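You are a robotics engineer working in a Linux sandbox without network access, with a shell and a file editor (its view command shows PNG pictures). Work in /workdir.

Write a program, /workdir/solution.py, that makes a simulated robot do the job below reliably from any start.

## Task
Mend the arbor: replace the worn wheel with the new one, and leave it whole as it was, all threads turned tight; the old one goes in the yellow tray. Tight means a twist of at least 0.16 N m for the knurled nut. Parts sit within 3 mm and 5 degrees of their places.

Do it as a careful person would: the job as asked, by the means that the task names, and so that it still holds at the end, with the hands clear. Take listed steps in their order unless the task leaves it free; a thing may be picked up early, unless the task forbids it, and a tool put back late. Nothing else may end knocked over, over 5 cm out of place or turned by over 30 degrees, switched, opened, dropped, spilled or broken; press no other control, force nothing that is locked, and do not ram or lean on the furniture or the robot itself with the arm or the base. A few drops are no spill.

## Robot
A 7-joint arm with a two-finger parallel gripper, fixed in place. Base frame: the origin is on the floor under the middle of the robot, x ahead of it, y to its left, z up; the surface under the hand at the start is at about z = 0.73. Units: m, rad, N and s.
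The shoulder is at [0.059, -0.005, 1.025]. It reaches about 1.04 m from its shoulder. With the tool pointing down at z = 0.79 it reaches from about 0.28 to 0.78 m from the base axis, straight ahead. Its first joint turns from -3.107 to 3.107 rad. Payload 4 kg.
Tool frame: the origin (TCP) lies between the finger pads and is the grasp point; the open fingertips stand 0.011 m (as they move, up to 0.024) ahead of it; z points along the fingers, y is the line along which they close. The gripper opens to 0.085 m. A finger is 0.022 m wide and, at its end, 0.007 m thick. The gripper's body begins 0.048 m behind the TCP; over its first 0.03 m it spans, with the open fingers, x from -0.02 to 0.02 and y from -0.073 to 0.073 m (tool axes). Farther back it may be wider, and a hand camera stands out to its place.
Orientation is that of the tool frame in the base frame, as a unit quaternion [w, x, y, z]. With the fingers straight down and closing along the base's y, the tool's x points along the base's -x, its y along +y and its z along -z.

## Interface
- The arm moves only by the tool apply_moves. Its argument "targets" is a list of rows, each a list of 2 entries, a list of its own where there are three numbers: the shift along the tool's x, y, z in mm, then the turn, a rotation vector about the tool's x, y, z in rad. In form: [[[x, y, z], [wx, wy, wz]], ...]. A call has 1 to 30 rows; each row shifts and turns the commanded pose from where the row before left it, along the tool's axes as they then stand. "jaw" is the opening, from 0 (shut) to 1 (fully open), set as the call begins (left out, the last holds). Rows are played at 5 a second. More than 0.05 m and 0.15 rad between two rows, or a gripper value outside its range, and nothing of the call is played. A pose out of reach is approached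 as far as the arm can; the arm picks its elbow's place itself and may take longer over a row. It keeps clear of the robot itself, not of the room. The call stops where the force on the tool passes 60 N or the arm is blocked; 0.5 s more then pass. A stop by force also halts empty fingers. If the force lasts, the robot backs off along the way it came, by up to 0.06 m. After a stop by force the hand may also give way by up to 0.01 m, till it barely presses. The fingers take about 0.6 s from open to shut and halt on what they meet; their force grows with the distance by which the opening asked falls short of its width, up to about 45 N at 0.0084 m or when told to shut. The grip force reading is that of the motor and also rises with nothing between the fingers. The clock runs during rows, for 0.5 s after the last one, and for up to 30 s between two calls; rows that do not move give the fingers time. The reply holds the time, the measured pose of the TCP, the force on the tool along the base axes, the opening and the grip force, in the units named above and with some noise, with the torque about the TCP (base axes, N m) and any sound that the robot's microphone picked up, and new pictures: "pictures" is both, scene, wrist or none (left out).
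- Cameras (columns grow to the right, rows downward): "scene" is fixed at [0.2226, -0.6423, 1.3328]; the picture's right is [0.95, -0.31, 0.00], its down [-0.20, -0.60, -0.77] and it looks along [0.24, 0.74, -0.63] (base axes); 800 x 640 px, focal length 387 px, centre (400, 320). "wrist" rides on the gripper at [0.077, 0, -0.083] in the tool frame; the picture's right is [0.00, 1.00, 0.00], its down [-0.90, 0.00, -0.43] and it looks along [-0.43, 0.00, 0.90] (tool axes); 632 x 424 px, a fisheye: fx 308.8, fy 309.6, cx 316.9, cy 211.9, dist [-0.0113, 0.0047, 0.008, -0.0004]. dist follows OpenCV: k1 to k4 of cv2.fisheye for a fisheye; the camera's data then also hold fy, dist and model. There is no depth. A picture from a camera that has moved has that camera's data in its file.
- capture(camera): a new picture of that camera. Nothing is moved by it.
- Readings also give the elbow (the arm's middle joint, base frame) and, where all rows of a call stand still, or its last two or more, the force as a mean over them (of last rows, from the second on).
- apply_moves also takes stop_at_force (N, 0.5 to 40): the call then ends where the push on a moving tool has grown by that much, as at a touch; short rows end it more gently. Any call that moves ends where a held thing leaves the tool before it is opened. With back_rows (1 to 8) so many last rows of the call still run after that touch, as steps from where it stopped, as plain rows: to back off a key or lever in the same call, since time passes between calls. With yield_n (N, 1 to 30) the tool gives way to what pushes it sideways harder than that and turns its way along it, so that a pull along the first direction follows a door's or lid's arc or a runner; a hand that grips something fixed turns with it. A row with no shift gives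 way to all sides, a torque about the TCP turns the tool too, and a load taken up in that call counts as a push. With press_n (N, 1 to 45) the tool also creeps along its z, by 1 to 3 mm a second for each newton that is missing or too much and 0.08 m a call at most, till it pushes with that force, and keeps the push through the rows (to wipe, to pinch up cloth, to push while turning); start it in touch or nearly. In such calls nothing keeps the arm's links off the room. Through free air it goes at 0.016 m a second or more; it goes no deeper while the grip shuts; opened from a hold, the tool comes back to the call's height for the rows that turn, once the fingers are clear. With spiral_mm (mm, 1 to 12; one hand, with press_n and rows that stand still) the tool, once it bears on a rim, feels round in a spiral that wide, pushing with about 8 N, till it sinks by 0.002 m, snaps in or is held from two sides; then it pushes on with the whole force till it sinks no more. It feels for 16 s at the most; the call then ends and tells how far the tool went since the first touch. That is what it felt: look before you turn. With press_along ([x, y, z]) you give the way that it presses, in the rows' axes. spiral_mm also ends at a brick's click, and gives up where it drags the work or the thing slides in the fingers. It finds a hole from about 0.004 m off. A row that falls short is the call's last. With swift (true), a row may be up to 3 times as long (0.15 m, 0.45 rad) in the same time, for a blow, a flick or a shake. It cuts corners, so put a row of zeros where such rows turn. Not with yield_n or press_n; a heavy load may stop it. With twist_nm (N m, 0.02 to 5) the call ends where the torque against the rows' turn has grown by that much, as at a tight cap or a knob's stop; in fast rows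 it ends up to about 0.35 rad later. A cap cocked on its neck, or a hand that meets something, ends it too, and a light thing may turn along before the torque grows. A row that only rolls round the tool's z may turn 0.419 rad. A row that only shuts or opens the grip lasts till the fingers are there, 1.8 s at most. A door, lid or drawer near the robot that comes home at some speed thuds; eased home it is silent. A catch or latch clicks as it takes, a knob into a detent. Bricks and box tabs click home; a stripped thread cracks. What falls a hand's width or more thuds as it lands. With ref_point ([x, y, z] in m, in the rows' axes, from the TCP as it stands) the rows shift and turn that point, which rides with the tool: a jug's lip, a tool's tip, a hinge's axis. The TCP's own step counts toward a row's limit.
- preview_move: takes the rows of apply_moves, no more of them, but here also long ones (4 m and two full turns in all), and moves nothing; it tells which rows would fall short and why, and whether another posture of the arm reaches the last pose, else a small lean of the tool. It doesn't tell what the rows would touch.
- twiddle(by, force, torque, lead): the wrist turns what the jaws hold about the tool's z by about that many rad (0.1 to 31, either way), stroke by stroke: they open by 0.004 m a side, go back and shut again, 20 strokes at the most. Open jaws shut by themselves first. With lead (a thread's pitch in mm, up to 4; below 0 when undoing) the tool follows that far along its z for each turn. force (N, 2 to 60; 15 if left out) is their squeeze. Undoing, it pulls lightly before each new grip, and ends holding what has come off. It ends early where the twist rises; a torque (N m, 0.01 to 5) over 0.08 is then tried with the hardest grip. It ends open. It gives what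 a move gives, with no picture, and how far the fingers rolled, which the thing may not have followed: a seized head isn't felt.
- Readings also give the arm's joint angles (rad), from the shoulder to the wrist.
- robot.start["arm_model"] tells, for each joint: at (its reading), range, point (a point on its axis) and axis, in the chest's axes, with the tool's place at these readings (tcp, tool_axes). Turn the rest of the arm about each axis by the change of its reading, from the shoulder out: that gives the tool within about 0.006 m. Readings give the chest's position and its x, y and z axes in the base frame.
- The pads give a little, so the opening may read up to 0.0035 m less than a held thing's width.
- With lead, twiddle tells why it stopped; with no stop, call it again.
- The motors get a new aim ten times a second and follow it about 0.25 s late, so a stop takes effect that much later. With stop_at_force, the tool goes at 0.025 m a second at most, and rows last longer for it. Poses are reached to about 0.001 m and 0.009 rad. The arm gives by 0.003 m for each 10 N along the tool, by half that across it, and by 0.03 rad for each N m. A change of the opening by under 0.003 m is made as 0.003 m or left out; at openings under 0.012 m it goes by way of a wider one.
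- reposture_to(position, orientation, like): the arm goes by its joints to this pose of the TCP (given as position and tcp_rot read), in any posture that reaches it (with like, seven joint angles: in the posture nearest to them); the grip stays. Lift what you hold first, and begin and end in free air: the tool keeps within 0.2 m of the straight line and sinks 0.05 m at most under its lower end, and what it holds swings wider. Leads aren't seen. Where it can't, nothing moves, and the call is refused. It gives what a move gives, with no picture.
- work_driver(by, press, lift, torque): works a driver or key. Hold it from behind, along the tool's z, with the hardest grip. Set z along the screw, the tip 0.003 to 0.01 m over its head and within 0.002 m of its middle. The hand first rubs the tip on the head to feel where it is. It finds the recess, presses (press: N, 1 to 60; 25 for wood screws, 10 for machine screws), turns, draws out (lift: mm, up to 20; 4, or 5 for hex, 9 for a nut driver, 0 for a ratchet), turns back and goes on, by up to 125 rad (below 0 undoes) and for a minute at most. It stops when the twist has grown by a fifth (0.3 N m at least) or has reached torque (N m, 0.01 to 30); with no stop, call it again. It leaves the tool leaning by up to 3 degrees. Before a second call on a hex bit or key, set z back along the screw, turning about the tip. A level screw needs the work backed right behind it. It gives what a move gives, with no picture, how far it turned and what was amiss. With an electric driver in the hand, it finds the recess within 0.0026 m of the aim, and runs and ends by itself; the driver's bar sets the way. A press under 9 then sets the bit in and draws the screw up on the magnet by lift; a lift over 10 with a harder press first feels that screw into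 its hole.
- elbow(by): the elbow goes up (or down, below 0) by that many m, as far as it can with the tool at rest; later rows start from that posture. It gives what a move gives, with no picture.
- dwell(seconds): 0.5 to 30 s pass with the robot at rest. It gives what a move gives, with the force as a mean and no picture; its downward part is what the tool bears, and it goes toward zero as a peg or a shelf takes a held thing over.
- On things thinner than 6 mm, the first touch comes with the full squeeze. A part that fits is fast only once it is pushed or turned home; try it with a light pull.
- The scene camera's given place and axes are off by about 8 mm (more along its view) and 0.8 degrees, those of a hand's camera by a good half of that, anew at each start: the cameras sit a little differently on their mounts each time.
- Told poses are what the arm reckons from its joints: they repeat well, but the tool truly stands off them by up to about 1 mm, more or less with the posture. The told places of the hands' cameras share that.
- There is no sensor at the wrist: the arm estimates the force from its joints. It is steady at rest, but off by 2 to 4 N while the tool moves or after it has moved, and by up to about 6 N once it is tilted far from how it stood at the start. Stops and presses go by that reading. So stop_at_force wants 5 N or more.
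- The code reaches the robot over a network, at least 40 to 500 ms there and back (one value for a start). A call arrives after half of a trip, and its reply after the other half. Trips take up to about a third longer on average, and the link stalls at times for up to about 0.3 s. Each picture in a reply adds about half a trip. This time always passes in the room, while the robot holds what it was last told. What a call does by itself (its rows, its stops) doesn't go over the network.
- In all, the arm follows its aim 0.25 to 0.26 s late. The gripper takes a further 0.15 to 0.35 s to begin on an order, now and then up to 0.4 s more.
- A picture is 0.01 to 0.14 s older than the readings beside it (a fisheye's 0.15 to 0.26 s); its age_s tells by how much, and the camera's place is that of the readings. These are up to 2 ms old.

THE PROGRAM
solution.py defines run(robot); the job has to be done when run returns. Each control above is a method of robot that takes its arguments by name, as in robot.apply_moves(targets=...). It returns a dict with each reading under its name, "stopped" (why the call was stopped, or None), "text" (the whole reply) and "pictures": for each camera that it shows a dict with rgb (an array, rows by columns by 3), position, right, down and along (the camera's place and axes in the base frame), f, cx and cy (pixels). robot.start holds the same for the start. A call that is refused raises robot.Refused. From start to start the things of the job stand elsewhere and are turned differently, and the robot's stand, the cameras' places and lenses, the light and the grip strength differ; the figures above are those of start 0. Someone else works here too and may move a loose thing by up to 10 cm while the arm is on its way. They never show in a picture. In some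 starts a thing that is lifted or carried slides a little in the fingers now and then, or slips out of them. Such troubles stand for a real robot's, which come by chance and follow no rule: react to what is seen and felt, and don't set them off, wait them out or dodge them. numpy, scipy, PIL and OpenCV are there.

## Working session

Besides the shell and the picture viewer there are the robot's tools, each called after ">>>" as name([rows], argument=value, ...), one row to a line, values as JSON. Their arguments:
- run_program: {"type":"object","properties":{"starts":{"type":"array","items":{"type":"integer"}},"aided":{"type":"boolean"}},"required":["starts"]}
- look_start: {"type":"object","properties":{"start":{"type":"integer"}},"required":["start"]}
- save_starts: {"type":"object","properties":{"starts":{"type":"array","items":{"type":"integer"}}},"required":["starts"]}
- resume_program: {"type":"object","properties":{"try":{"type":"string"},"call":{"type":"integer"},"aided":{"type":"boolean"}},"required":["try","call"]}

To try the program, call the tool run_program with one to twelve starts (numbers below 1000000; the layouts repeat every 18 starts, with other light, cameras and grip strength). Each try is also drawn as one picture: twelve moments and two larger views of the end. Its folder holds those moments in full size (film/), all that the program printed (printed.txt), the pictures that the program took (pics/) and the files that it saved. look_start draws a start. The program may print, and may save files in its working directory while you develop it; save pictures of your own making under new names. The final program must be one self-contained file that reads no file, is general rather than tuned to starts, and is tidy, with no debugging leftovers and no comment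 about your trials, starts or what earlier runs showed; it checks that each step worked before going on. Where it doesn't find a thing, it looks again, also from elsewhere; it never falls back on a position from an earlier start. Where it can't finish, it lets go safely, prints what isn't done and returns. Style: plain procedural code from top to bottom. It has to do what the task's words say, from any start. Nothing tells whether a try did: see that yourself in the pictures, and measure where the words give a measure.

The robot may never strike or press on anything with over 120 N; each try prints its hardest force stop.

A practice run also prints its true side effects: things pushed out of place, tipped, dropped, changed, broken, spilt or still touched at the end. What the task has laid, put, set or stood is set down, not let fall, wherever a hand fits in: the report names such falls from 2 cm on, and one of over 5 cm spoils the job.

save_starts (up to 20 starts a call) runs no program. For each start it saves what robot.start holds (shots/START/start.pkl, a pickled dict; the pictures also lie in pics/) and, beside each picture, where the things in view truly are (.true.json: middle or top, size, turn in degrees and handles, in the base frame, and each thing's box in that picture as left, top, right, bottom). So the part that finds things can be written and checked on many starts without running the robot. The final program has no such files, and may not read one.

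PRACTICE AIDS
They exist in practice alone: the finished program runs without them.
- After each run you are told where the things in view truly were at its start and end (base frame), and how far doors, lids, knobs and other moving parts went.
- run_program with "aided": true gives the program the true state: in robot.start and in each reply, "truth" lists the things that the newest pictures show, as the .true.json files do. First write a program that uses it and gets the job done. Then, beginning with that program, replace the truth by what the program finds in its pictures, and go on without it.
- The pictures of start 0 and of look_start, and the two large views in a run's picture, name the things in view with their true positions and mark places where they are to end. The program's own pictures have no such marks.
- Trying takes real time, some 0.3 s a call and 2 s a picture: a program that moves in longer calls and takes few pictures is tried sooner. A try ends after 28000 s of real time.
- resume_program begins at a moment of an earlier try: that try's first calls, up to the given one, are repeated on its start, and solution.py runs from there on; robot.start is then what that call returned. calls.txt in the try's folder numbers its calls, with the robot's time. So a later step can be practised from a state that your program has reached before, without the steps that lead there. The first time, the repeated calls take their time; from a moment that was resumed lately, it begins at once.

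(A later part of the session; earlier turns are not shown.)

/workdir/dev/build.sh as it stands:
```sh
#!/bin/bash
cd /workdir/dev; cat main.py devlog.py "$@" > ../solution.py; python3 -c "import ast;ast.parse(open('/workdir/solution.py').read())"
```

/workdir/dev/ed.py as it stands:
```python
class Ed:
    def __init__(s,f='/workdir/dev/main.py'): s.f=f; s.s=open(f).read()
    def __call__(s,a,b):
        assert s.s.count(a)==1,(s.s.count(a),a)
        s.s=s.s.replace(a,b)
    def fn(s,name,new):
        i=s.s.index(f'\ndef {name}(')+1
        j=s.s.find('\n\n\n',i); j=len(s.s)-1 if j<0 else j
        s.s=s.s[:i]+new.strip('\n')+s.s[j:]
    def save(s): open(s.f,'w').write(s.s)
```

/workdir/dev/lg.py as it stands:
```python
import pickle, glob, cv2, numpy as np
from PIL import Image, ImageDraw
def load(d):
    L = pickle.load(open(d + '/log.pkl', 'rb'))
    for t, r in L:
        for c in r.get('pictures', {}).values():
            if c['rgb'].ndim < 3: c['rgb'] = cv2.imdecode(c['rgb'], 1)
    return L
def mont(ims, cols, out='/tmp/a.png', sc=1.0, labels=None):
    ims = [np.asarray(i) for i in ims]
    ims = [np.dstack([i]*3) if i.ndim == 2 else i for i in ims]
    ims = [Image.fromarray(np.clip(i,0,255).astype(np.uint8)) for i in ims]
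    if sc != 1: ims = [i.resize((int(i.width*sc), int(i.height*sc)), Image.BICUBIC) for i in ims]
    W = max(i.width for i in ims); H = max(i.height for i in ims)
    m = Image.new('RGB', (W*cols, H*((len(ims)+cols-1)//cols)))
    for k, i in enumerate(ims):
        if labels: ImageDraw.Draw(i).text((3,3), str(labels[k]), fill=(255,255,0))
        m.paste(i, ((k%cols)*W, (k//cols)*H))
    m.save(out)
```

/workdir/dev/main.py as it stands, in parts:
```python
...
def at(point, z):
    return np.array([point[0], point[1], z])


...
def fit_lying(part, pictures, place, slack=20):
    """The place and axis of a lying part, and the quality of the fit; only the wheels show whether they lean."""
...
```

```bash
cd /workdir/dev; python3 tr.py 029_start3018 0 150 2>&1 | cut -c1-200 | grep -v "look>travel\|look>rise" | head -150
```

```text
2 SNAP stow_worn_wheel>search>look>snap new wh[0.564, 0.207, 0.747]/0 arbor [0.424, -0.21, 0.736]/0 knurle[0.424, 0.16, 0.737]/0 worn w[0.53, -0.066, 0.755]/50
   tray_outline [array([ 0.60594827, -0.22587931]), np.float64(-0.037482660762319764), np.True_]
   spot_part None
4 SNAP stow_worn_wheel>pick_up>search>look>snap new wh[0.564, 0.207, 0.747]/0 arbor [0.424, -0.21, 0.736]/0 knurle[0.424, 0.16, 0.737]/0 worn w[0.53, -0.066, 0.755]/50
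   fit worn wheel n1 [0.5307, -0.0685, 0.7502, -0.0008, 0.0046] q0.45
   fit worn wheel n1 [0.5361, -0.0684, 0.7502, -0.4472, 0.0565] q0.32
   fit worn wheel n1 [0.5351, -0.0683, 0.7511, -0.0747, -0.0466] q0.25
   fit worn wheel n1 [0.5362, -0.0684, 0.7499, 0.2324, -0.2622] q0.29
   fit worn wheel n1 [0.5355, -0.068, 0.7478, 0.6954, -0.2468] q0.50
   fit worn wheel n1 [0.5361, -0.0681, 0.7503, 0.1796, 0.0922] q0.28
   fit worn wheel n1 [0.5362, -0.0684, 0.75, -0.2966, 0.2697] q0.29
   fit worn wheel n1 [0.5361, -0.0684, 0.7508, -0.9475, 0.2151] q0.63
   fit worn wheel n1 [0.537, -0.0688, 0.7496, -0.4581, -0.7841] q0.18
   fit worn wheel n1 [0.5358, -0.0686, 0.7492, 0.8693, -0.3704] q0.83
   fit worn wheel n1 [0.5359, -0.0683, 0.7503, 0.9391, -0.2629] q0.87
   fit worn wheel n1 [0.5351, -0.0687, 0.7497, 0.4533, 0.7383] q0.23
   fit worn wheel n1 [0.5363, -0.0685, 0.7498, -0.7236, 0.5533] q0.52
   spot_part None
6 SNAP stow_worn_wheel>pick_up>search>look>snap new wh[0.564, 0.207, 0.747]/0 arbor [0.424, -0.21, 0.736]/0 knurle[0.424, 0.16, 0.737]/0 worn w[0.53, -0.066, 0.755]/50
   fit worn wheel n1 [0.5333, -0.0673, 0.7501, 0.0175, -0.0055] q0.45
   fit worn wheel n1 [0.5363, -0.0682, 0.75, -0.3995, 0.0132] q0.40
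   fit worn wheel n1 [0.5342, -0.0678, 0.7507, -0.0704, -0.11] q0.43
   fit worn wheel n1 [0.5362, -0.0682, 0.7499, 0.1848, -0.2576] q0.40
   fit worn wheel n1 [0.5359, -0.0681, 0.7499, 0.4051, 0.0036] q0.37
   fit worn wheel n1 [0.5367, -0.068, 0.7499, 0.1808, 0.1252] q0.44
   fit worn wheel n1 [0.5364, -0.0682, 0.7499, -0.1891, 0.2985] q0.36
   fit worn wheel n1 [0.5362, -0.0683, 0.7498, -0.9619, 0.1915] q0.71
   fit worn wheel n1 [0.5363, -0.0682, 0.7496, -0.4765, -0.7259] q0.28
   fit worn wheel n1 [0.5359, -0.0684, 0.7491, 0.8195, -0.4199] q0.89
   fit worn wheel n1 [0.5361, -0.0681, 0.7497, 0.9176, -0.2525] q0.91
   fit worn wheel n1 [0.536, -0.0687, 0.7495, 0.4751, 0.7346] q0.29
   fit worn wheel n1 [0.5367, -0.0683, 0.7495, -0.6382, 0.6472] q0.51
   spot_part None
8 SNAP stow_worn_wheel>pick_up>search>look>snap new wh[0.564, 0.207, 0.747]/0 arbor [0.424, -0.21, 0.736]/0 knurle[0.424, 0.16, 0.737]/0 worn w[0.53, -0.066, 0.755]/50
   fit worn wheel n1 [0.5326, -0.0697, 0.75, 0.1228, 0.0746] q0.48
   fit worn wheel n1 [0.5335, -0.07, 0.7494, -0.3529, 0.1732] q0.48
   fit worn wheel n1 [0.5337, -0.0701, 0.7502, -0.1181, -0.0384] q0.43
   fit worn wheel n1 [0.5331, -0.0701, 0.7498, 0.3578, -0.1827] q0.60
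   fit worn wheel n1 [0.5335, -0.07, 0.75, 0.318, 0.0007] q0.48
   fit worn wheel n1 [0.5316, -0.0686, 0.7508, 0.2486, 0.2018] q0.54
   fit worn wheel n1 [0.5336, -0.07, 0.7498, -0.2431, 0.3144] q0.61
   fit worn wheel n1 [0.5338, -0.0698, 0.75, -0.7955, 0.1296] q0.39
   fit worn wheel n1 [0.5331, -0.0708, 0.7501, -0.4192, -0.675] q0.28
   fit worn wheel n1 [0.5333, -0.0703, 0.75, 0.7711, -0.4201] q0.89
   fit worn wheel n1 [0.5331, -0.0699, 0.749, 0.9669, -0.2135] q0.91
   fit worn wheel n1 [0.5339, -0.0701, 0.7497, 0.3402, 0.7509] q0.45
   fit worn wheel n1 [0.5338, -0.0701, 0.7504, -0.4397, 0.7554] q0.69
   spot_part [ 0.533 -0.069]
10 SNAP stow_worn_wheel>pick_up>search>look>snap new wh[0.564, 0.207, 0.747]/0 arbor [0.424, -0.21, 0.736]/0 knurle[0.424, 0.16, 0.737]/0 worn w[0.53, -0.066, 0.755]/50
   fit worn wheel n1 [0.5318, -0.0658, 0.7506, 0.0282, -0.0103] q0.41
   fit worn wheel n1 [0.5362, -0.0682, 0.7496, -0.5284, 0.0466] q0.37
   fit worn wheel n1 [0.535, -0.0679, 0.7507, -0.1491, -0.1131] q0.29
   fit worn wheel n1 [0.5361, -0.0681, 0.7497, 0.2248, -0.2717] q0.29
   fit worn wheel n1 [0.5352, -0.0677, 0.7477, 0.7526, -0.2128] q0.59
   fit worn wheel n1 [0.5353, -0.0677, 0.7504, 0.1821, 0.1065] q0.31
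   fit worn wheel n1 [0.536, -0.0682, 0.75, -0.29, 0.2622] q0.29
   fit worn wheel n1 [0.536, -0.0681, 0.7508, -0.8958, 0.1807] q0.60
   fit worn wheel n1 [0.5352, -0.0678, 0.7497, -0.4933, -0.7145] q0.17
   fit worn wheel n1 [0.5356, -0.0682, 0.7492, 0.8471, -0.392] q0.87
   fit worn wheel n1 [0.5358, -0.068, 0.7502, 0.9205, -0.2732] q0.86
   fit worn wheel n1 [0.5366, -0.0693, 0.7497, 0.497, 0.7657] q0.17
   fit worn wheel n1 [0.5361, -0.0681, 0.7499, -0.6359, 0.5635] q0.48
   spot_part None
12 SNAP stow_worn_wheel>pick_up>search>look>snap new wh[0.564, 0.207, 0.747]/0 arbor [0.424, -0.21, 0.736]/0 knurle[0.424, 0.16, 0.737]/0 worn w[0.53, -0.066, 0.755]/50
   spot_part None
14 SNAP stow_worn_wheel>pick_up>search>look>snap new wh[0.564, 0.207, 0.747]/0 arbor [0.424, -0.21, 0.736]/0 knurle[0.424, 0.16, 0.737]/0 worn w[0.53, -0.066, 0.755]/50
   spot_part None
16 SNAP stow_worn_wheel>pick_up>search>look>snap new wh[0.564, 0.207, 0.747]/0 arbor [0.424, -0.21, 0.736]/0 knurle[0.424, 0.16, 0.737]/0 worn w[0.53, -0.066, 0.755]/50
   spot_part None
18 SNAP stow_worn_wheel>pick_up>search>look>snap new wh[0.564, 0.207, 0.747]/0 arbor [0.424, -0.21, 0.736]/0 knurle[0.424, 0.16, 0.737]/0 worn w[0.53, -0.066, 0.755]/50
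   spot_part None
20 SNAP stow_worn_wheel>pick_up>search>look>snap new wh[0.564, 0.207, 0.747]/0 arbor [0.424, -0.21, 0.736]/0 knurle[0.424, 0.16, 0.737]/0 worn w[0.53, -0.066, 0.755]/50
   spot_part None
22 SNAP stow_worn_wheel>pick_up>search>look>snap new wh[0.564, 0.207, 0.747]/0 arbor [0.424, -0.21, 0.736]/0 knurle[0.424, 0.16, 0.737]/0 worn w[0.53, -0.066, 0.755]/50
   spot_part None
24 SNAP stow_worn_wheel>pick_up>search>look>snap new wh[0.564, 0.207, 0.747]/0 arbor [0.424, -0.21, 0.736]/0 knurle[0.424, 0.16, 0.737]/0 worn w[0.53, -0.066, 0.755]/50
   spot_part None
26 SNAP rn_wheel>pick_up>lay_flat>free_place>look>snap new wh[0.564, 0.207, 0.747]/0 arbor [0.424, -0.21, 0.736]/0 knurle[0.424, 0.16, 0.737]/0 worn w[0.53, -0.066, 0.755]/50
28 SNAP rn_wheel>pick_up>lay_flat>free_place>look>snap new wh[0.564, 0.207, 0.747]/0 arbor [0.424, -0.21, 0.736]/0 knurle[0.424, 0.16, 0.737]/0 worn w[0.53, -0.066, 0.755]/50
30 SNAP w_worn_wheel>pick_up>lay_flat>search>look>snap new wh[0.564, 0.207, 0.747]/0 arbor [0.424, -0.21, 0.736]/0 knurle[0.424, 0.16, 0.737]/0 worn w[0.53, -0.066, 0.755]/50
   standing_outline [None, None]
32 SNAP w_worn_wheel>pick_up>lay_flat>search>look>snap new wh[0.564, 0.207, 0.747]/0 arbor [0.424, -0.21, 0.736]/0 knurle[0.424, 0.16, 0.737]/0 worn w[0.53, -0.066, 0.755]/50
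   standing_outline [None, None]
34 SNAP w_worn_wheel>pick_up>lay_flat>search>look>snap new wh[0.564, 0.207, 0.747]/0 arbor [0.424, -0.21, 0.736]/0 knurle[0.424, 0.16, 0.737]/0 worn w[0.53, -0.066, 0.755]/50
   standing_outline [None, None]
36 SNAP w_worn_wheel>pick_up>lay_flat>search>look>snap new wh[0.564, 0.207, 0.747]/0 arbor [0.424, -0.21, 0.736]/0 knurle[0.424, 0.16, 0.737]/0 worn w[0.53, -0.066, 0.755]/50
   standing_outline [None, None]
38 SNAP w_worn_wheel>pick_up>lay_flat>search>look>snap new wh[0.564, 0.207, 0.747]/0 arbor [0.424, -0.21, 0.736]/0 knurle[0.424, 0.16, 0.737]/0 worn w[0.53, -0.066, 0.755]/50
   standing_outline [None, None]
40 SNAP w_worn_wheel>pick_up>lay_flat>search>look>snap new wh[0.564, 0.207, 0.747]/0 arbor [0.424, -0.21, 0.736]/0 knurle[0.424, 0.16, 0.737]/0 worn w[0.53, -0.066, 0.755]/50
   standing_outline [array([ 0.52950001, -0.0655    ]), array([ 1.00000000e+00, -2.22044605e-16,  1.22464680e-16])]
42 SNAP w_worn_wheel>pick_up>lay_flat>search>look>snap new wh[0.564, 0.207, 0.747]/0 arbor [0.424, -0.21, 0.736]/0 knurle[0.424, 0.16, 0.737]/0 worn w[0.53, -0.066, 0.755]/50
   standing_outline [None, None]
44 SNAP w_worn_wheel>pick_up>lay_flat>search>look>snap new wh[0.564, 0.207, 0.747]/0 arbor [0.424, -0.21, 0.736]/0 knurle[0.424, 0.16, 0.737]/0 worn w[0.53, -0.066, 0.755]/50
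   standing_outline [None, None]
46 SNAP w_worn_wheel>pick_up>lay_flat>search>look>snap new wh[0.564, 0.207, 0.747]/0 arbor [0.424, -0.21, 0.736]/0 knurle[0.424, 0.16, 0.737]/0 worn w[0.53, -0.066, 0.755]/50
   standing_outline [array([ 0.52929997, -0.06339999]), array([ 8.94429894e-01, -4.47208190e-01,  1.22464680e-16])]
48 SNAP w_worn_wheel>pick_up>lay_flat>search>look>snap new wh[0.564, 0.207, 0.747]/0 arbor [0.424, -0.21, 0.736]/0 knurle[0.424, 0.16, 0.737]/0 worn w[0.53, -0.066, 0.755]/50
   standing_outline [None, None]
50 SNAP w_worn_wheel>pick_up>lay_flat>search>look>snap new wh[0.564, 0.207, 0.747]/0 arbor [0.424, -0.21, 0.736]/0 knurle[0.424, 0.16, 0.737]/0 worn w[0.53, -0.066, 0.755]/50
   standing_outline [None, None]
52 SNAP w_worn_wheel>pick_up>lay_flat>search>look>snap new wh[0.564, 0.207, 0.747]/0 arbor [0.424, -0.21, 0.736]/0 knurle[0.424, 0.16, 0.737]/0 worn w[0.53, -0.066, 0.755]/50
   standing_outline [None, None]
   !! stow_worn_wheel: the worn wheel is nowhere to be seen
54 SNAP stow_worn_wheel>search>look>snap new wh[0.564, 0.207, 0.747]/0 arbor [0.424, -0.21, 0.736]/0 knurle[0.424, 0.16, 0.737]/0 worn w[0.53, -0.066, 0.755]/50
   tray_outline [array([ 0.6059792 , -0.22601916]), np.float64(-0.03997937428427023), np.True_]
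   spot_part None
56 SNAP stow_worn_wheel>pick_up>search>look>snap new wh[0.564, 0.207, 0.747]/0 arbor [0.424, -0.21, 0.736]/0 knurle[0.424, 0.16, 0.737]/0 worn w[0.53, -0.066, 0.755]/50
   fit worn wheel n1 [0.5312, -0.0685, 0.7504, 0.021, 0.0018] q0.43
   fit worn wheel n1 [0.5363, -0.0685, 0.7498, -0.4004, 0.0327] q0.31
   fit worn wheel n1 [0.5358, -0.0684, 0.7501, -0.1633, -0.1486] q0.26
   fit worn wheel n1 [0.5364, -0.0686, 0.7499, 0.2098, -0.2521] q0.30
   fit worn wheel n1 [0.5356, -0.0683, 0.7486, 0.387, -0.314] q0.40
   fit worn wheel n1 [0.5367, -0.0686, 0.7499, 0.1524, 0.1536] q0.30
   fit worn wheel n1 [0.5363, -0.0686, 0.75, -0.2503, 0.2729] q0.31
   fit worn wheel n1 [0.5361, -0.0685, 0.7501, -0.9359, 0.2145] q0.61
   fit worn wheel n1 [0.5364, -0.0681, 0.7499, -0.4698, -0.7153] q0.19
   fit worn wheel n1 [0.5357, -0.0686, 0.7491, 0.8501, -0.3745] q0.84
   fit worn wheel n1 [0.5359, -0.0684, 0.7497, 0.9203, -0.2679] q0.85
   fit worn wheel n1 [0.5367, -0.0692, 0.7499, 0.4644, 0.737] q0.17
   fit worn wheel n1 [0.5362, -0.0686, 0.7494, -0.681, 0.6192] q0.48
   spot_part None
58 SNAP stow_worn_wheel>pick_up>search>look>snap new wh[0.564, 0.207, 0.747]/0 arbor [0.424, -0.21, 0.736]/0 knurle[0.424, 0.16, 0.737]/0 worn w[0.53, -0.066, 0.755]/50
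   fit worn wheel n1 [0.5326, -0.068, 0.7501, 0.0123, -0.0017] q0.44
   fit worn wheel n1 [0.536, -0.0685, 0.75, -0.367, 0.0021] q0.41
   fit worn wheel n1 [0.5354, -0.0686, 0.75, -0.1027, -0.1359] q0.37
   fit worn wheel n1 [0.5362, -0.0686, 0.7497, 0.1235, -0.2504] q0.40
   fit worn wheel n1 [0.5358, -0.0684, 0.7499, 0.3703, 0.019] q0.43
   fit worn wheel n1 [0.5364, -0.0685, 0.7498, 0.1271, 0.1779] q0.39
   fit worn wheel n1 [0.5361, -0.0686, 0.7499, -0.1865, 0.2765] q0.39
   fit worn wheel n1 [0.5361, -0.0684, 0.7496, -0.9638, 0.1337] q0.60
   fit worn wheel n1 [0.5373, -0.0688, 0.7499, -0.4707, -0.7596] q0.25
   fit worn wheel n1 [0.5354, -0.0686, 0.7491, 0.7826, -0.4393] q0.85
   fit worn wheel n1 [0.5357, -0.0683, 0.7494, 0.9155, -0.239] q0.94
   fit worn wheel n1 [0.5373, -0.0695, 0.75, 0.4291, 0.7395] q0.31
   fit worn wheel n1 [0.5361, -0.0687, 0.7493, -0.5658, 0.7117] q0.45
   spot_part None
60 SNAP stow_worn_wheel>pick_up>search>look>snap new wh[0.564, 0.207, 0.747]/0 arbor [0.424, -0.21, 0.736]/0 knurle[0.424, 0.16, 0.737]/0 worn w[0.53, -0.066, 0.755]/50
   fit worn wheel n1 [0.5316, -0.0696, 0.7508, 0.1809, 0.1433] q0.60
   fit worn wheel n1 [0.5334, -0.0704, 0.7493, -0.3787, 0.201] q0.56
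   fit worn wheel n1 [0.5334, -0.0704, 0.7499, -0.1628, -0.0527] q0.37
   fit worn wheel n1 [0.5329, -0.0704, 0.7498, 0.3788, -0.2137] q0.52
   fit worn wheel n1 [0.5334, -0.0704, 0.7499, 0.3246, -0.0025] q0.42
   fit worn wheel n1 [0.5314, -0.0691, 0.7507, 0.2492, 0.2028] q0.65
   fit worn wheel n1 [0.5334, -0.0705, 0.7498, -0.2792, 0.3105] q0.66
   fit worn wheel n1 [0.534, -0.0702, 0.7502, -0.7396, 0.2059] q0.41
   fit worn wheel n1 [0.5334, -0.071, 0.7498, -0.3954, -0.7342] q0.28
   fit worn wheel n1 [0.5333, -0.0707, 0.7503, 0.7597, -0.399] q0.88
   fit worn wheel n1 [0.5331, -0.0704, 0.7492, 0.9694, -0.1992] q0.92
   fit worn wheel n1 [0.5337, -0.0705, 0.7498, 0.3491, 0.7421] q0.36
```

View /workdir/runs/029_start3018/film.png

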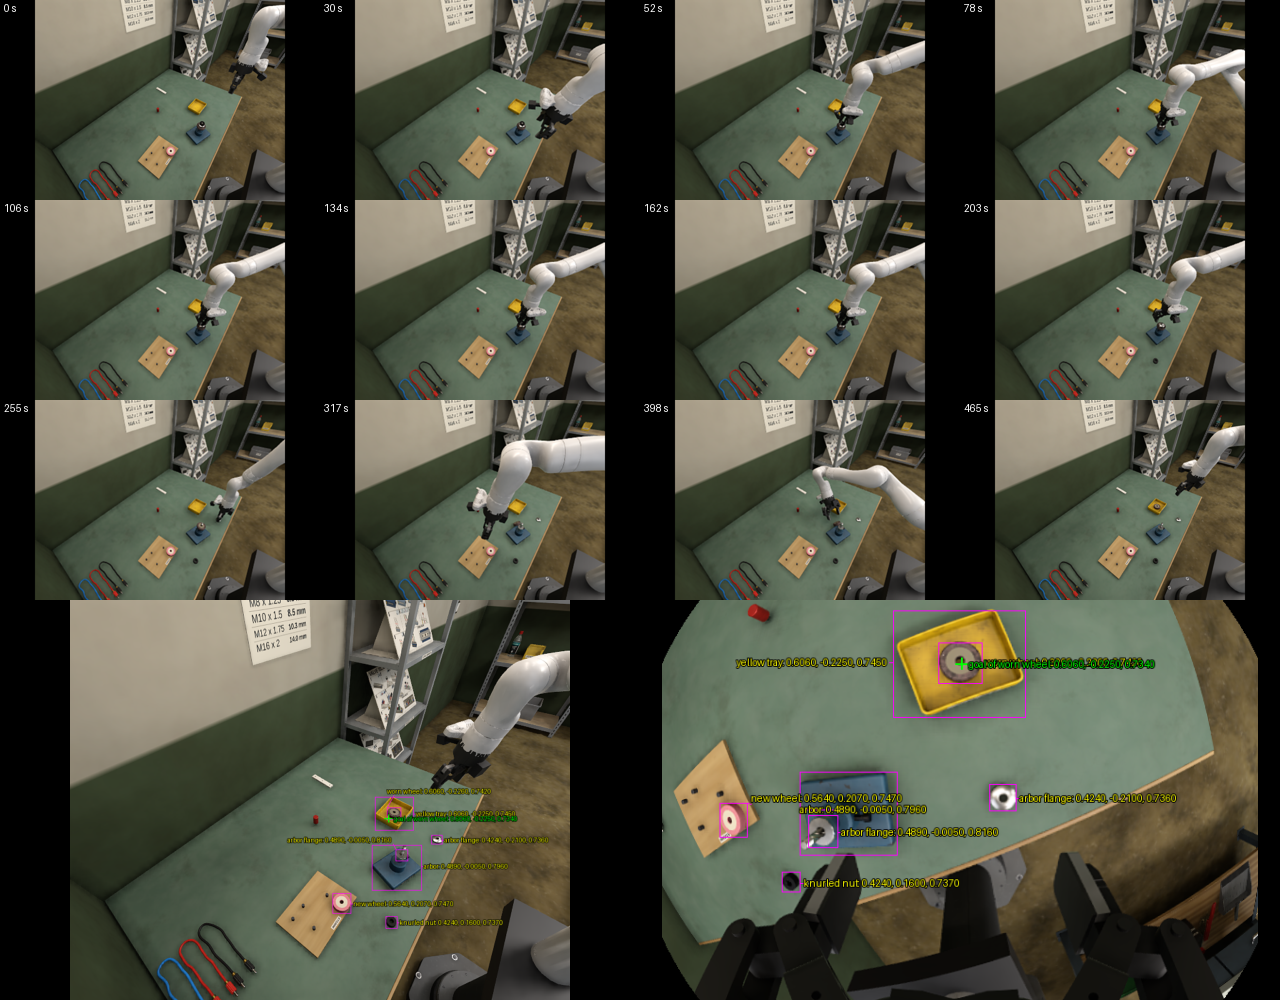

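```bash
cd /workdir/dev; python3 tr.py 029_start3018 60 150 2>&1 | cut -c1-200 | grep -v "look>travel\|look>rise" | grep -v "fit worn wheel n[12] .*q0.[0-6]" | head -90; cat t13.py; cat vv.py; cat pj.py
```

```text
60 SNAP stow_worn_wheel>pick_up>search>look>snap new wh[0.564, 0.207, 0.747]/0 arbor [0.424, -0.21, 0.736]/0 knurle[0.424, 0.16, 0.737]/0 worn w[0.53, -0.066, 0.755]/50
   fit worn wheel n1 [0.5333, -0.0707, 0.7503, 0.7597, -0.399] q0.88
   fit worn wheel n1 [0.5331, -0.0704, 0.7492, 0.9694, -0.1992] q0.92
   fit worn wheel n1 [0.5338, -0.0705, 0.7506, -0.4487, 0.722] q0.71
   spot_part [ 0.533 -0.07 ]
62 SNAP stow_worn_wheel>pick_up>search>look>snap new wh[0.564, 0.207, 0.747]/0 arbor [0.424, -0.21, 0.736]/0 knurle[0.424, 0.16, 0.737]/0 worn w[0.53, -0.066, 0.755]/50
   fit worn wheel n1 [0.5356, -0.0679, 0.7475, 0.8388, -0.2514] q0.84
   fit worn wheel n1 [0.5358, -0.0682, 0.7496, 0.856, -0.3681] q0.87
   fit worn wheel n1 [0.536, -0.068, 0.7506, 0.9238, -0.2644] q0.92
   spot_part [ 0.534 -0.068]
   fit worn wheel n1 [0.5356, -0.0679, 0.7475, 0.8388, -0.2514] q0.84
   fit worn wheel n1 [0.5358, -0.0682, 0.7496, 0.856, -0.3681] q0.87
   fit worn wheel n1 [0.536, -0.068, 0.7506, 0.9238, -0.2644] q0.92
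   plan_grip [array([ 0.53999073, -0.06897815,  0.75816924]), np.float64(-0.2600501556486481), np.float64(-0.615295895205284)]
63 397s stow_worn_wheel>pick_up>travel>go x8  p[0.5716, -0.0769, 0.9001] F[1.0, 0.0, 1.0] Tz0.04 w0.0852 
64 398s stow_worn_wheel>pick_up>travel>go x4  p[0.5701, -0.0773, 0.8027] F[1.0, 2.0, 0.0] Tz0.29 w0.0852 
65 SNAP stow_worn_wheel>pick_up>snap new wh[0.564, 0.207, 0.747]/0 arbor [0.424, -0.21, 0.736]/0 knurle[0.424, 0.16, 0.737]/0 worn w[0.53, -0.066, 0.755]/50
   fit worn wheel n2 [0.5363, -0.0685, 0.7614, 0.9969, -0.311] q0.80
   fit worn wheel n2 [0.5364, -0.0685, 0.7614, 1.0449, -0.2805] q0.75
   plan_grip [array([ 0.54080134, -0.07009145,  0.7680546 ]), np.float64(-0.32059247075696573), np.float64(-0.7068716984508033)]
66 402s stow_worn_wheel>pick_up>close_in>set_opening x1 {'jaw': 0.753} p[0.5704, -0.0773, 0.8032] F[2.0, 2.0, 0.0] Tz0.26 w0.0644 
67 403s stow_worn_wheel>pick_up>close_in>go x2  p[0.5689, -0.0794, 0.8017] F[1.0, 1.0, -0.0] Tz0.21 w0.0644 
68 406s stow_worn_wheel>pick_up>close_in>go x13 {'stop_at_force': 7} p[0.5401, -0.0698, 0.7695] F[2.0, 1.0, 2.0] Tz0.15 w0.0644 
69 408s w_worn_wheel>pick_up>close_in>grip>set_opening x1 {'jaw': 0.0} p[0.5403, -0.0699, 0.7696] F[2.0, 1.0, 1.0] Tz0.23 w0.0508 
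70 410s _worn_wheel>pick_up>close_in>carry>set_opening x1 {'jaw': 0.551} p[0.5403, -0.0699, 0.7696] F[2.0, 1.0, 1.0] Tz0.23 w0.0508 
71 411s stow_worn_wheel>pick_up>go x3  p[0.5682, -0.0792, 0.803] F[0.0, 1.0, 1.0] Tz0.19 w0.0464 stopped in row 3: the held thing left the tool; the commanded pose is 
72 413s stow_worn_wheel>pick_up>go x4 {'jaw': 0.0} p[0.5682, -0.0792, 0.8032] F[0.0, 1.0, 1.0] Tz0.19 w0.0 
   !! stow_worn_wheel: the worn wheel slipped out of the fingers
74 416s stow_worn_wheel>search>look>set_opening x1 {'jaw': 1.0} p[0.5695, -0.0794, 0.837] F[2.0, 1.0, 2.0] Tz0.18 w0.0848 
77 SNAP stow_worn_wheel>search>look>snap new wh[0.564, 0.207, 0.747]/0 arbor [0.424, -0.21, 0.736]/0 knurle[0.424, 0.16, 0.737]/0 worn w[0.544, -0.069, 0.749]/28
   tray_outline [array([ 0.60583621, -0.22651373]), np.float64(-0.04079430157783426), np.True_]
   spot_part None
79 SNAP stow_worn_wheel>pick_up>search>look>snap new wh[0.564, 0.207, 0.747]/0 arbor [0.424, -0.21, 0.736]/0 knurle[0.424, 0.16, 0.737]/0 worn w[0.544, -0.069, 0.749]/28
   fit worn wheel n1 [0.547, -0.0712, 0.75, -0.0306, -0.0013] q0.73
   fit worn wheel n1 [0.5473, -0.0713, 0.7522, -0.221, 0.0104] q0.73
   fit worn wheel n1 [0.5471, -0.0715, 0.752, 0.0541, -0.075] q0.83
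   fit worn wheel n1 [0.547, -0.0714, 0.7512, 0.2753, -0.1949] q0.94
   fit worn wheel n1 [0.5471, -0.0711, 0.7507, 0.3975, -0.1095] q0.97
   fit worn wheel n1 [0.5471, -0.071, 0.7508, 0.1228, 0.0129] q0.89
   fit worn wheel n1 [0.5472, -0.0713, 0.7516, -0.1336, 0.1414] q0.72
   fit worn wheel n1 [0.5474, -0.0717, 0.7538, 0.3605, -0.29] q0.96
   fit worn wheel n1 [0.5476, -0.0713, 0.7542, 0.496, -0.0971] q0.97
   spot_part [ 0.545 -0.07 ]
81 SNAP stow_worn_wheel>pick_up>search>look>snap new wh[0.564, 0.207, 0.747]/0 arbor [0.424, -0.21, 0.736]/0 knurle[0.424, 0.16, 0.737]/0 worn w[0.544, -0.069, 0.749]/28
   fit worn wheel n1 [0.5474, -0.0712, 0.7511, -0.3356, 0.0505] q0.74
   fit worn wheel n1 [0.5472, -0.0714, 0.7501, 0.0045, -0.0476] q0.79
   fit worn wheel n1 [0.5473, -0.0713, 0.7507, 0.3743, -0.1549] q0.97
   fit worn wheel n1 [0.5473, -0.0712, 0.7508, 0.4079, -0.1219] q0.98
   fit worn wheel n1 [0.5473, -0.071, 0.7502, 0.1222, 0.0525] q0.81
   fit worn wheel n1 [0.5474, -0.0712, 0.7504, -0.2246, 0.1969] q0.71
   fit worn wheel n1 [0.5475, -0.0715, 0.7535, 0.3948, -0.2511] q0.97
   fit worn wheel n1 [0.5476, -0.0712, 0.7543, 0.4859, -0.1076] q0.99
   spot_part [ 0.546 -0.07 ]
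   fit worn wheel n1 [0.5474, -0.0712, 0.7511, -0.3356, 0.0505] q0.74
   fit worn wheel n1 [0.5472, -0.0714, 0.7501, 0.0045, -0.0476] q0.79
   fit worn wheel n1 [0.5473, -0.0713, 0.7507, 0.3743, -0.1549] q0.97
   fit worn wheel n1 [0.5473, -0.0712, 0.7508, 0.4079, -0.1219] q0.98
   fit worn wheel n1 [0.5473, -0.071, 0.7502, 0.1222, 0.0525] q0.81
   fit worn wheel n1 [0.5474, -0.0712, 0.7504, -0.2246, 0.1969] q0.71
   fit worn wheel n1 [0.5475, -0.0715, 0.7535, 0.3948, -0.2511] q0.97
   fit worn wheel n1 [0.5476, -0.0712, 0.7543, 0.4859, -0.1076] q0.99
   plan_grip [array([ 0.54992083, -0.07254974,  0.7577124 ]), np.float64(-0.38382545050245687), np.float64(-0.40063477972819606)]
82 429s stow_worn_wheel>pick_up>travel>go x6  p[0.5701, -0.0805, 0.8998] F[2.0, 0.0, 0.0] Tz0.11 w0.0848 
83 430s stow_worn_wheel>pick_up>travel>go x4  p[0.5692, -0.0814, 0.8085] F[-0.0, 2.0, -1.0] Tz0.01 w0.0848 
84 SNAP stow_worn_wheel>pick_up>snap new wh[0.564, 0.207, 0.747]/0 arbor [0.424, -0.21, 0.736]/0 knurle[0.424, 0.16, 0.737]/0 worn w[0.544, -0.069, 0.749]/28
   fit worn wheel n2 [0.5477, -0.0715, 0.7572, 0.4568, -0.2356] q0.83
   fit worn wheel n2 [0.5478, -0.0715, 0.7573, 0.511, -0.1683] q0.94
   fit worn wheel n2 [0.5478, -0.0714, 0.7572, 0.5779, -0.12] q0.90
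   plan_grip [array([ 0.55117386, -0.07260385,  0.76389706]), np.float64(-0.32381756219021074), np.float64(-0.49361061900469816)]
85 433s stow_worn_wheel>pick_up>close_in>set_opening x1 {'jaw': 0.753} p[0.5692, -0.0812, 0.8089] F[0.0, 2.0, -0.0] Tz-0.02 w0.064 
86 434s stow_worn_wheel>pick_up>close_in>go x2  p[0.571, -0.0792, 0.8032] F[1.0, 3.0, 1.0] Tz0.2 w0.064 
87 438s stow_worn_wheel>pick_up>close_in>go x13 {'stop_at_force': 7} p[0.5524, -0.0723, 0.7642] F[3.0, 2.0, 0.0] Tz0.29 w0.064 
88 440s w_worn_wheel>pick_up>close_in>grip>set_opening x1 {'jaw': 0.0} p[0.5525, -0.0724, 0.7645] F[3.0, 2.0, 0.0] Tz0.29 w0.0508 
89 441s _worn_wheel>pick_up>close_in>carry>set_opening x1 {'jaw': 0.551} p[0.5525, -0.0724, 0.7644] F[3.0, 3.0, 0.0] Tz0.29 w0.0508 
90 443s stow_worn_wheel>pick_up>go x3  p[0.5716, -0.0787, 0.8039] F[0.0, 0.0, -1.0] Tz-0.03 w0.0508 
93 SNAP stow_worn_wheel>lay_in_tray>search>look>snap new wh[0.564, 0.207, 0.747]/0 arbor [0.424, -0.21, 0.736]/0 knurle[0.424, 0.16, 0.737]/0 worn w[0.548, -0.203, 0.914]/0
   tray_outline [array([ 0.6056627 , -0.22628143]), np.float64(-0.034469160830840506), np.True_]
   tray_outline [array([ 0.6056627 , -0.22628143]), np.float64(-0.034469160830840506), np.True_]
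94 448s stow_worn_wheel>lay_in_tray>set_down>travel>go x4  p[0.6073, -0.2259, 0.9009] F[3.0, 1.0, -0.0] Tz-0.01 w0.0508 
95 450s stow_worn_wheel>lay_in_tray>set_down>travel>go x4  p[0.606, -0.2264, 0.804] F[2.0, 3.0, 0.0] Tz-0.03 w0.0508 
96 454s stow_worn_wheel>lay_in_tray>set_down>lower>go x21 {'stop_at_force': 7} p[0.6069, -0.2265, 0.7596] F[2.0, 1.0, 0.0] Tz-0.02 w0.0508 stopped in row 19: the force on the tool changed by as much a
97 455s wheel>lay_in_tray>set_down>release>set_opening x1 {'jaw': 0.741} p[0.6069, -0.2265, 0.7596] F[3.0, 1.0, 0.0] Tz-0.02 w0.0632 
98 457s stow_worn_wheel>lay_in_tray>set_down>rise>go x6  p[0.6061, -0.2266, 0.9006] F[1.0, 2.0, 0.0] Tz-0.08 w0.0632 
   set_down None
99 459s stow_worn_wheel>search>look>set_opening x1 {'jaw': 1.0} p[0.6058, -0.2262, 0.9002] F[1.0, 3.0, 1.0] Tz-0.07 w0.0852 
101 SNAP stow_worn_wheel>search>look>snap new wh[0.564, 0.207, 0.747]/0 arbor [0.424, -0.21, 0.736]/0 knurle[0.424, 0.16, 0.737]/0 worn w[0.606, -0.226, 0.742]/0
   tray_outline [array([ 0.60655338, -0.22663936]), np.float64(-0.03919520650129549), np.True_]
   fit worn wheel n1 [0.6061, -0.227, 0.7505, 0.0111, -0.0052] q0.98
   fit worn wheel n1 [0.6062, -0.2271, 0.7538, -0.067, -0.0146] q0.98
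   fit worn wheel n1 [0.6062, -0.2272, 0.7531, -0.0116, -0.0909] q0.98
from vv import *
from multiprocessing import Pool
def work(run):
  out=[]; done=set()
  for d,e,last in snaps(run):
    T=truth(last['reply']); key=(tuple(np.round(e['out']['position'],2)),tuple(tuple(T[n]['centre']) for n in NAMES if n in T))
    if key in done or last['part'] or e['out']['position'][2]<0.99 or e['tint'] is None: continue
    done.add(key); pic=use(d,e); eye=pic['position']
    for name,part in NAMES.items():
        st=name in T and 60<T[name]['tilt']<120 and T[name]['centre'][2]>0.7
        if not st and (len(done)%3 or part.radius>0.02 and len(done)%9): continue
        mid,ax=standing_outline(pic,part)
        c=np.array(T[name]['centre']) if st else None
        if st and distance(eye,c)<0.15: out.append(('T',run,last['n'],name,round(float(distance(eye,c)),2),None if mid is None else R((mid-c[:2])*1000,1)))
        if mid is not None and (not st or distance(mid,c)>0.01): out.append(('F',run,last['n'],name,round(float(distance(eye,mid)),2),R(mid,2)))
    if len(done)>70: break
  return out
if __name__=='__main__':
    runs=[d.split('/')[-1] for p in sys.argv[1:] for d in sorted(glob.glob(f'/workdir/runs/{p}*'))]
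    with Pool(8) as p: res=sum(p.map(work,runs),[])
    pickle.dump(res,open('/tmp/st.pkl','wb'))
    from collections import defaultdict
    g=defaultdict(list)
    for r in res:
        if r[0]=='T': g[r[1],r[3]].append(f"{r[2]}:{r[4]}:{r[5] if r[5] is None or r[4]<0.03 or max(map(abs,r[5]))>4 else 'ok'}")
    for k,v in g.items(): print(k,' '.join(v[:9]))
    F=[r for r in res if r[0]=='F']; print(len(F),'false;', 'near:',[r[1:] for r in F if r[4]<0.06])
    from collections import Counter; print(Counter((r[3]) for r in F))
from tr import *
from lg import mont
import main as m
from main import *
hand.shoulder=np.array([.06,0,1.025])
def snaps(x):
    d,L=rd(x); last=None
    for e in L:
        if e['kind']=='call': last=e
        if e['kind']=='fn' and e['name']=='snap':
            yield d,e,last
def use(d,e):
    hand.mount=e['mount']; bench.tint=e['tint']; bench.top=e['top']
    return picture(d,e['out'])
def patch(pic,c,z,half=45):
    g=np.arange(-half,half+.1,1)/1000
    P=np.stack([c[0]+g[:,None]+0*g, c[1]+g+0*g[:,None], np.full((len(g),len(g)),z)],-1)
    return sample(pic,project(pic,P,hand.mount))
def draw(pic,part,state,sc=3,half=60):
    uv=outline(pic,arc_points(part.arcs),state)
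    c=((uv.min(0)+uv.max(0))/2).round().astype(int)
    im=cv2.getRectSubPix(pic['rgb'],(2*half+1,2*half+1),(float(c[0]),float(c[1])))
    im=cv2.resize(im,None,fx=sc,fy=sc,interpolation=cv2.INTER_CUBIC)
    for p in (uv-c+half+.5)*sc-.5: cv2.circle(im,(int(round(p[0])),int(round(p[1]))),1,(0,255,255),-1)
    return im
NAMES={'knurled nut':NUT,'arbor flange':FLANGE,'worn wheel':WORN_WHEEL,'new wheel':NEW_WHEEL}
from vv import *
def load(f):
    j=json.load(open(f[:-4]+'.json')); p={k:(np.array(v) if isinstance(v,list) else v) for k,v in j.items()}
    p['rgb']=np.array(Image.open(f).convert('RGB')); s=cv2.GaussianBlur(p['rgb'].astype(np.float32),(0,0),0.8); p['image']=np.dstack([s,s.std(-1)]); p['last_row']=262
    return p
```

```bash
cd /workdir/dev; python3 - <<'EOF'
from ed import *
r=Ed()
r("if score.max() * fit_lying(part, [picture], at(place, z), slack=6)[2] > 0.5:","if fit_lying(part, [picture], at(place, z), slack=6)[2] > min(0.5 / score.max(), 0.82):")
r.save()
EOF
./build.sh; awk 'length>120' main.py; python3 -c "print([(s,s%18) for s in (3036,4008,4010,4004,4007,3996,4026,4044,4028,4022,4025,4014)])"
```

```text
[(3036, 12), (4008, 12), (4010, 14), (4004, 8), (4007, 11), (3996, 0), (4026, 12), (4044, 12), (4028, 14), (4022, 8), (4025, 11), (4014, 0)]
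```

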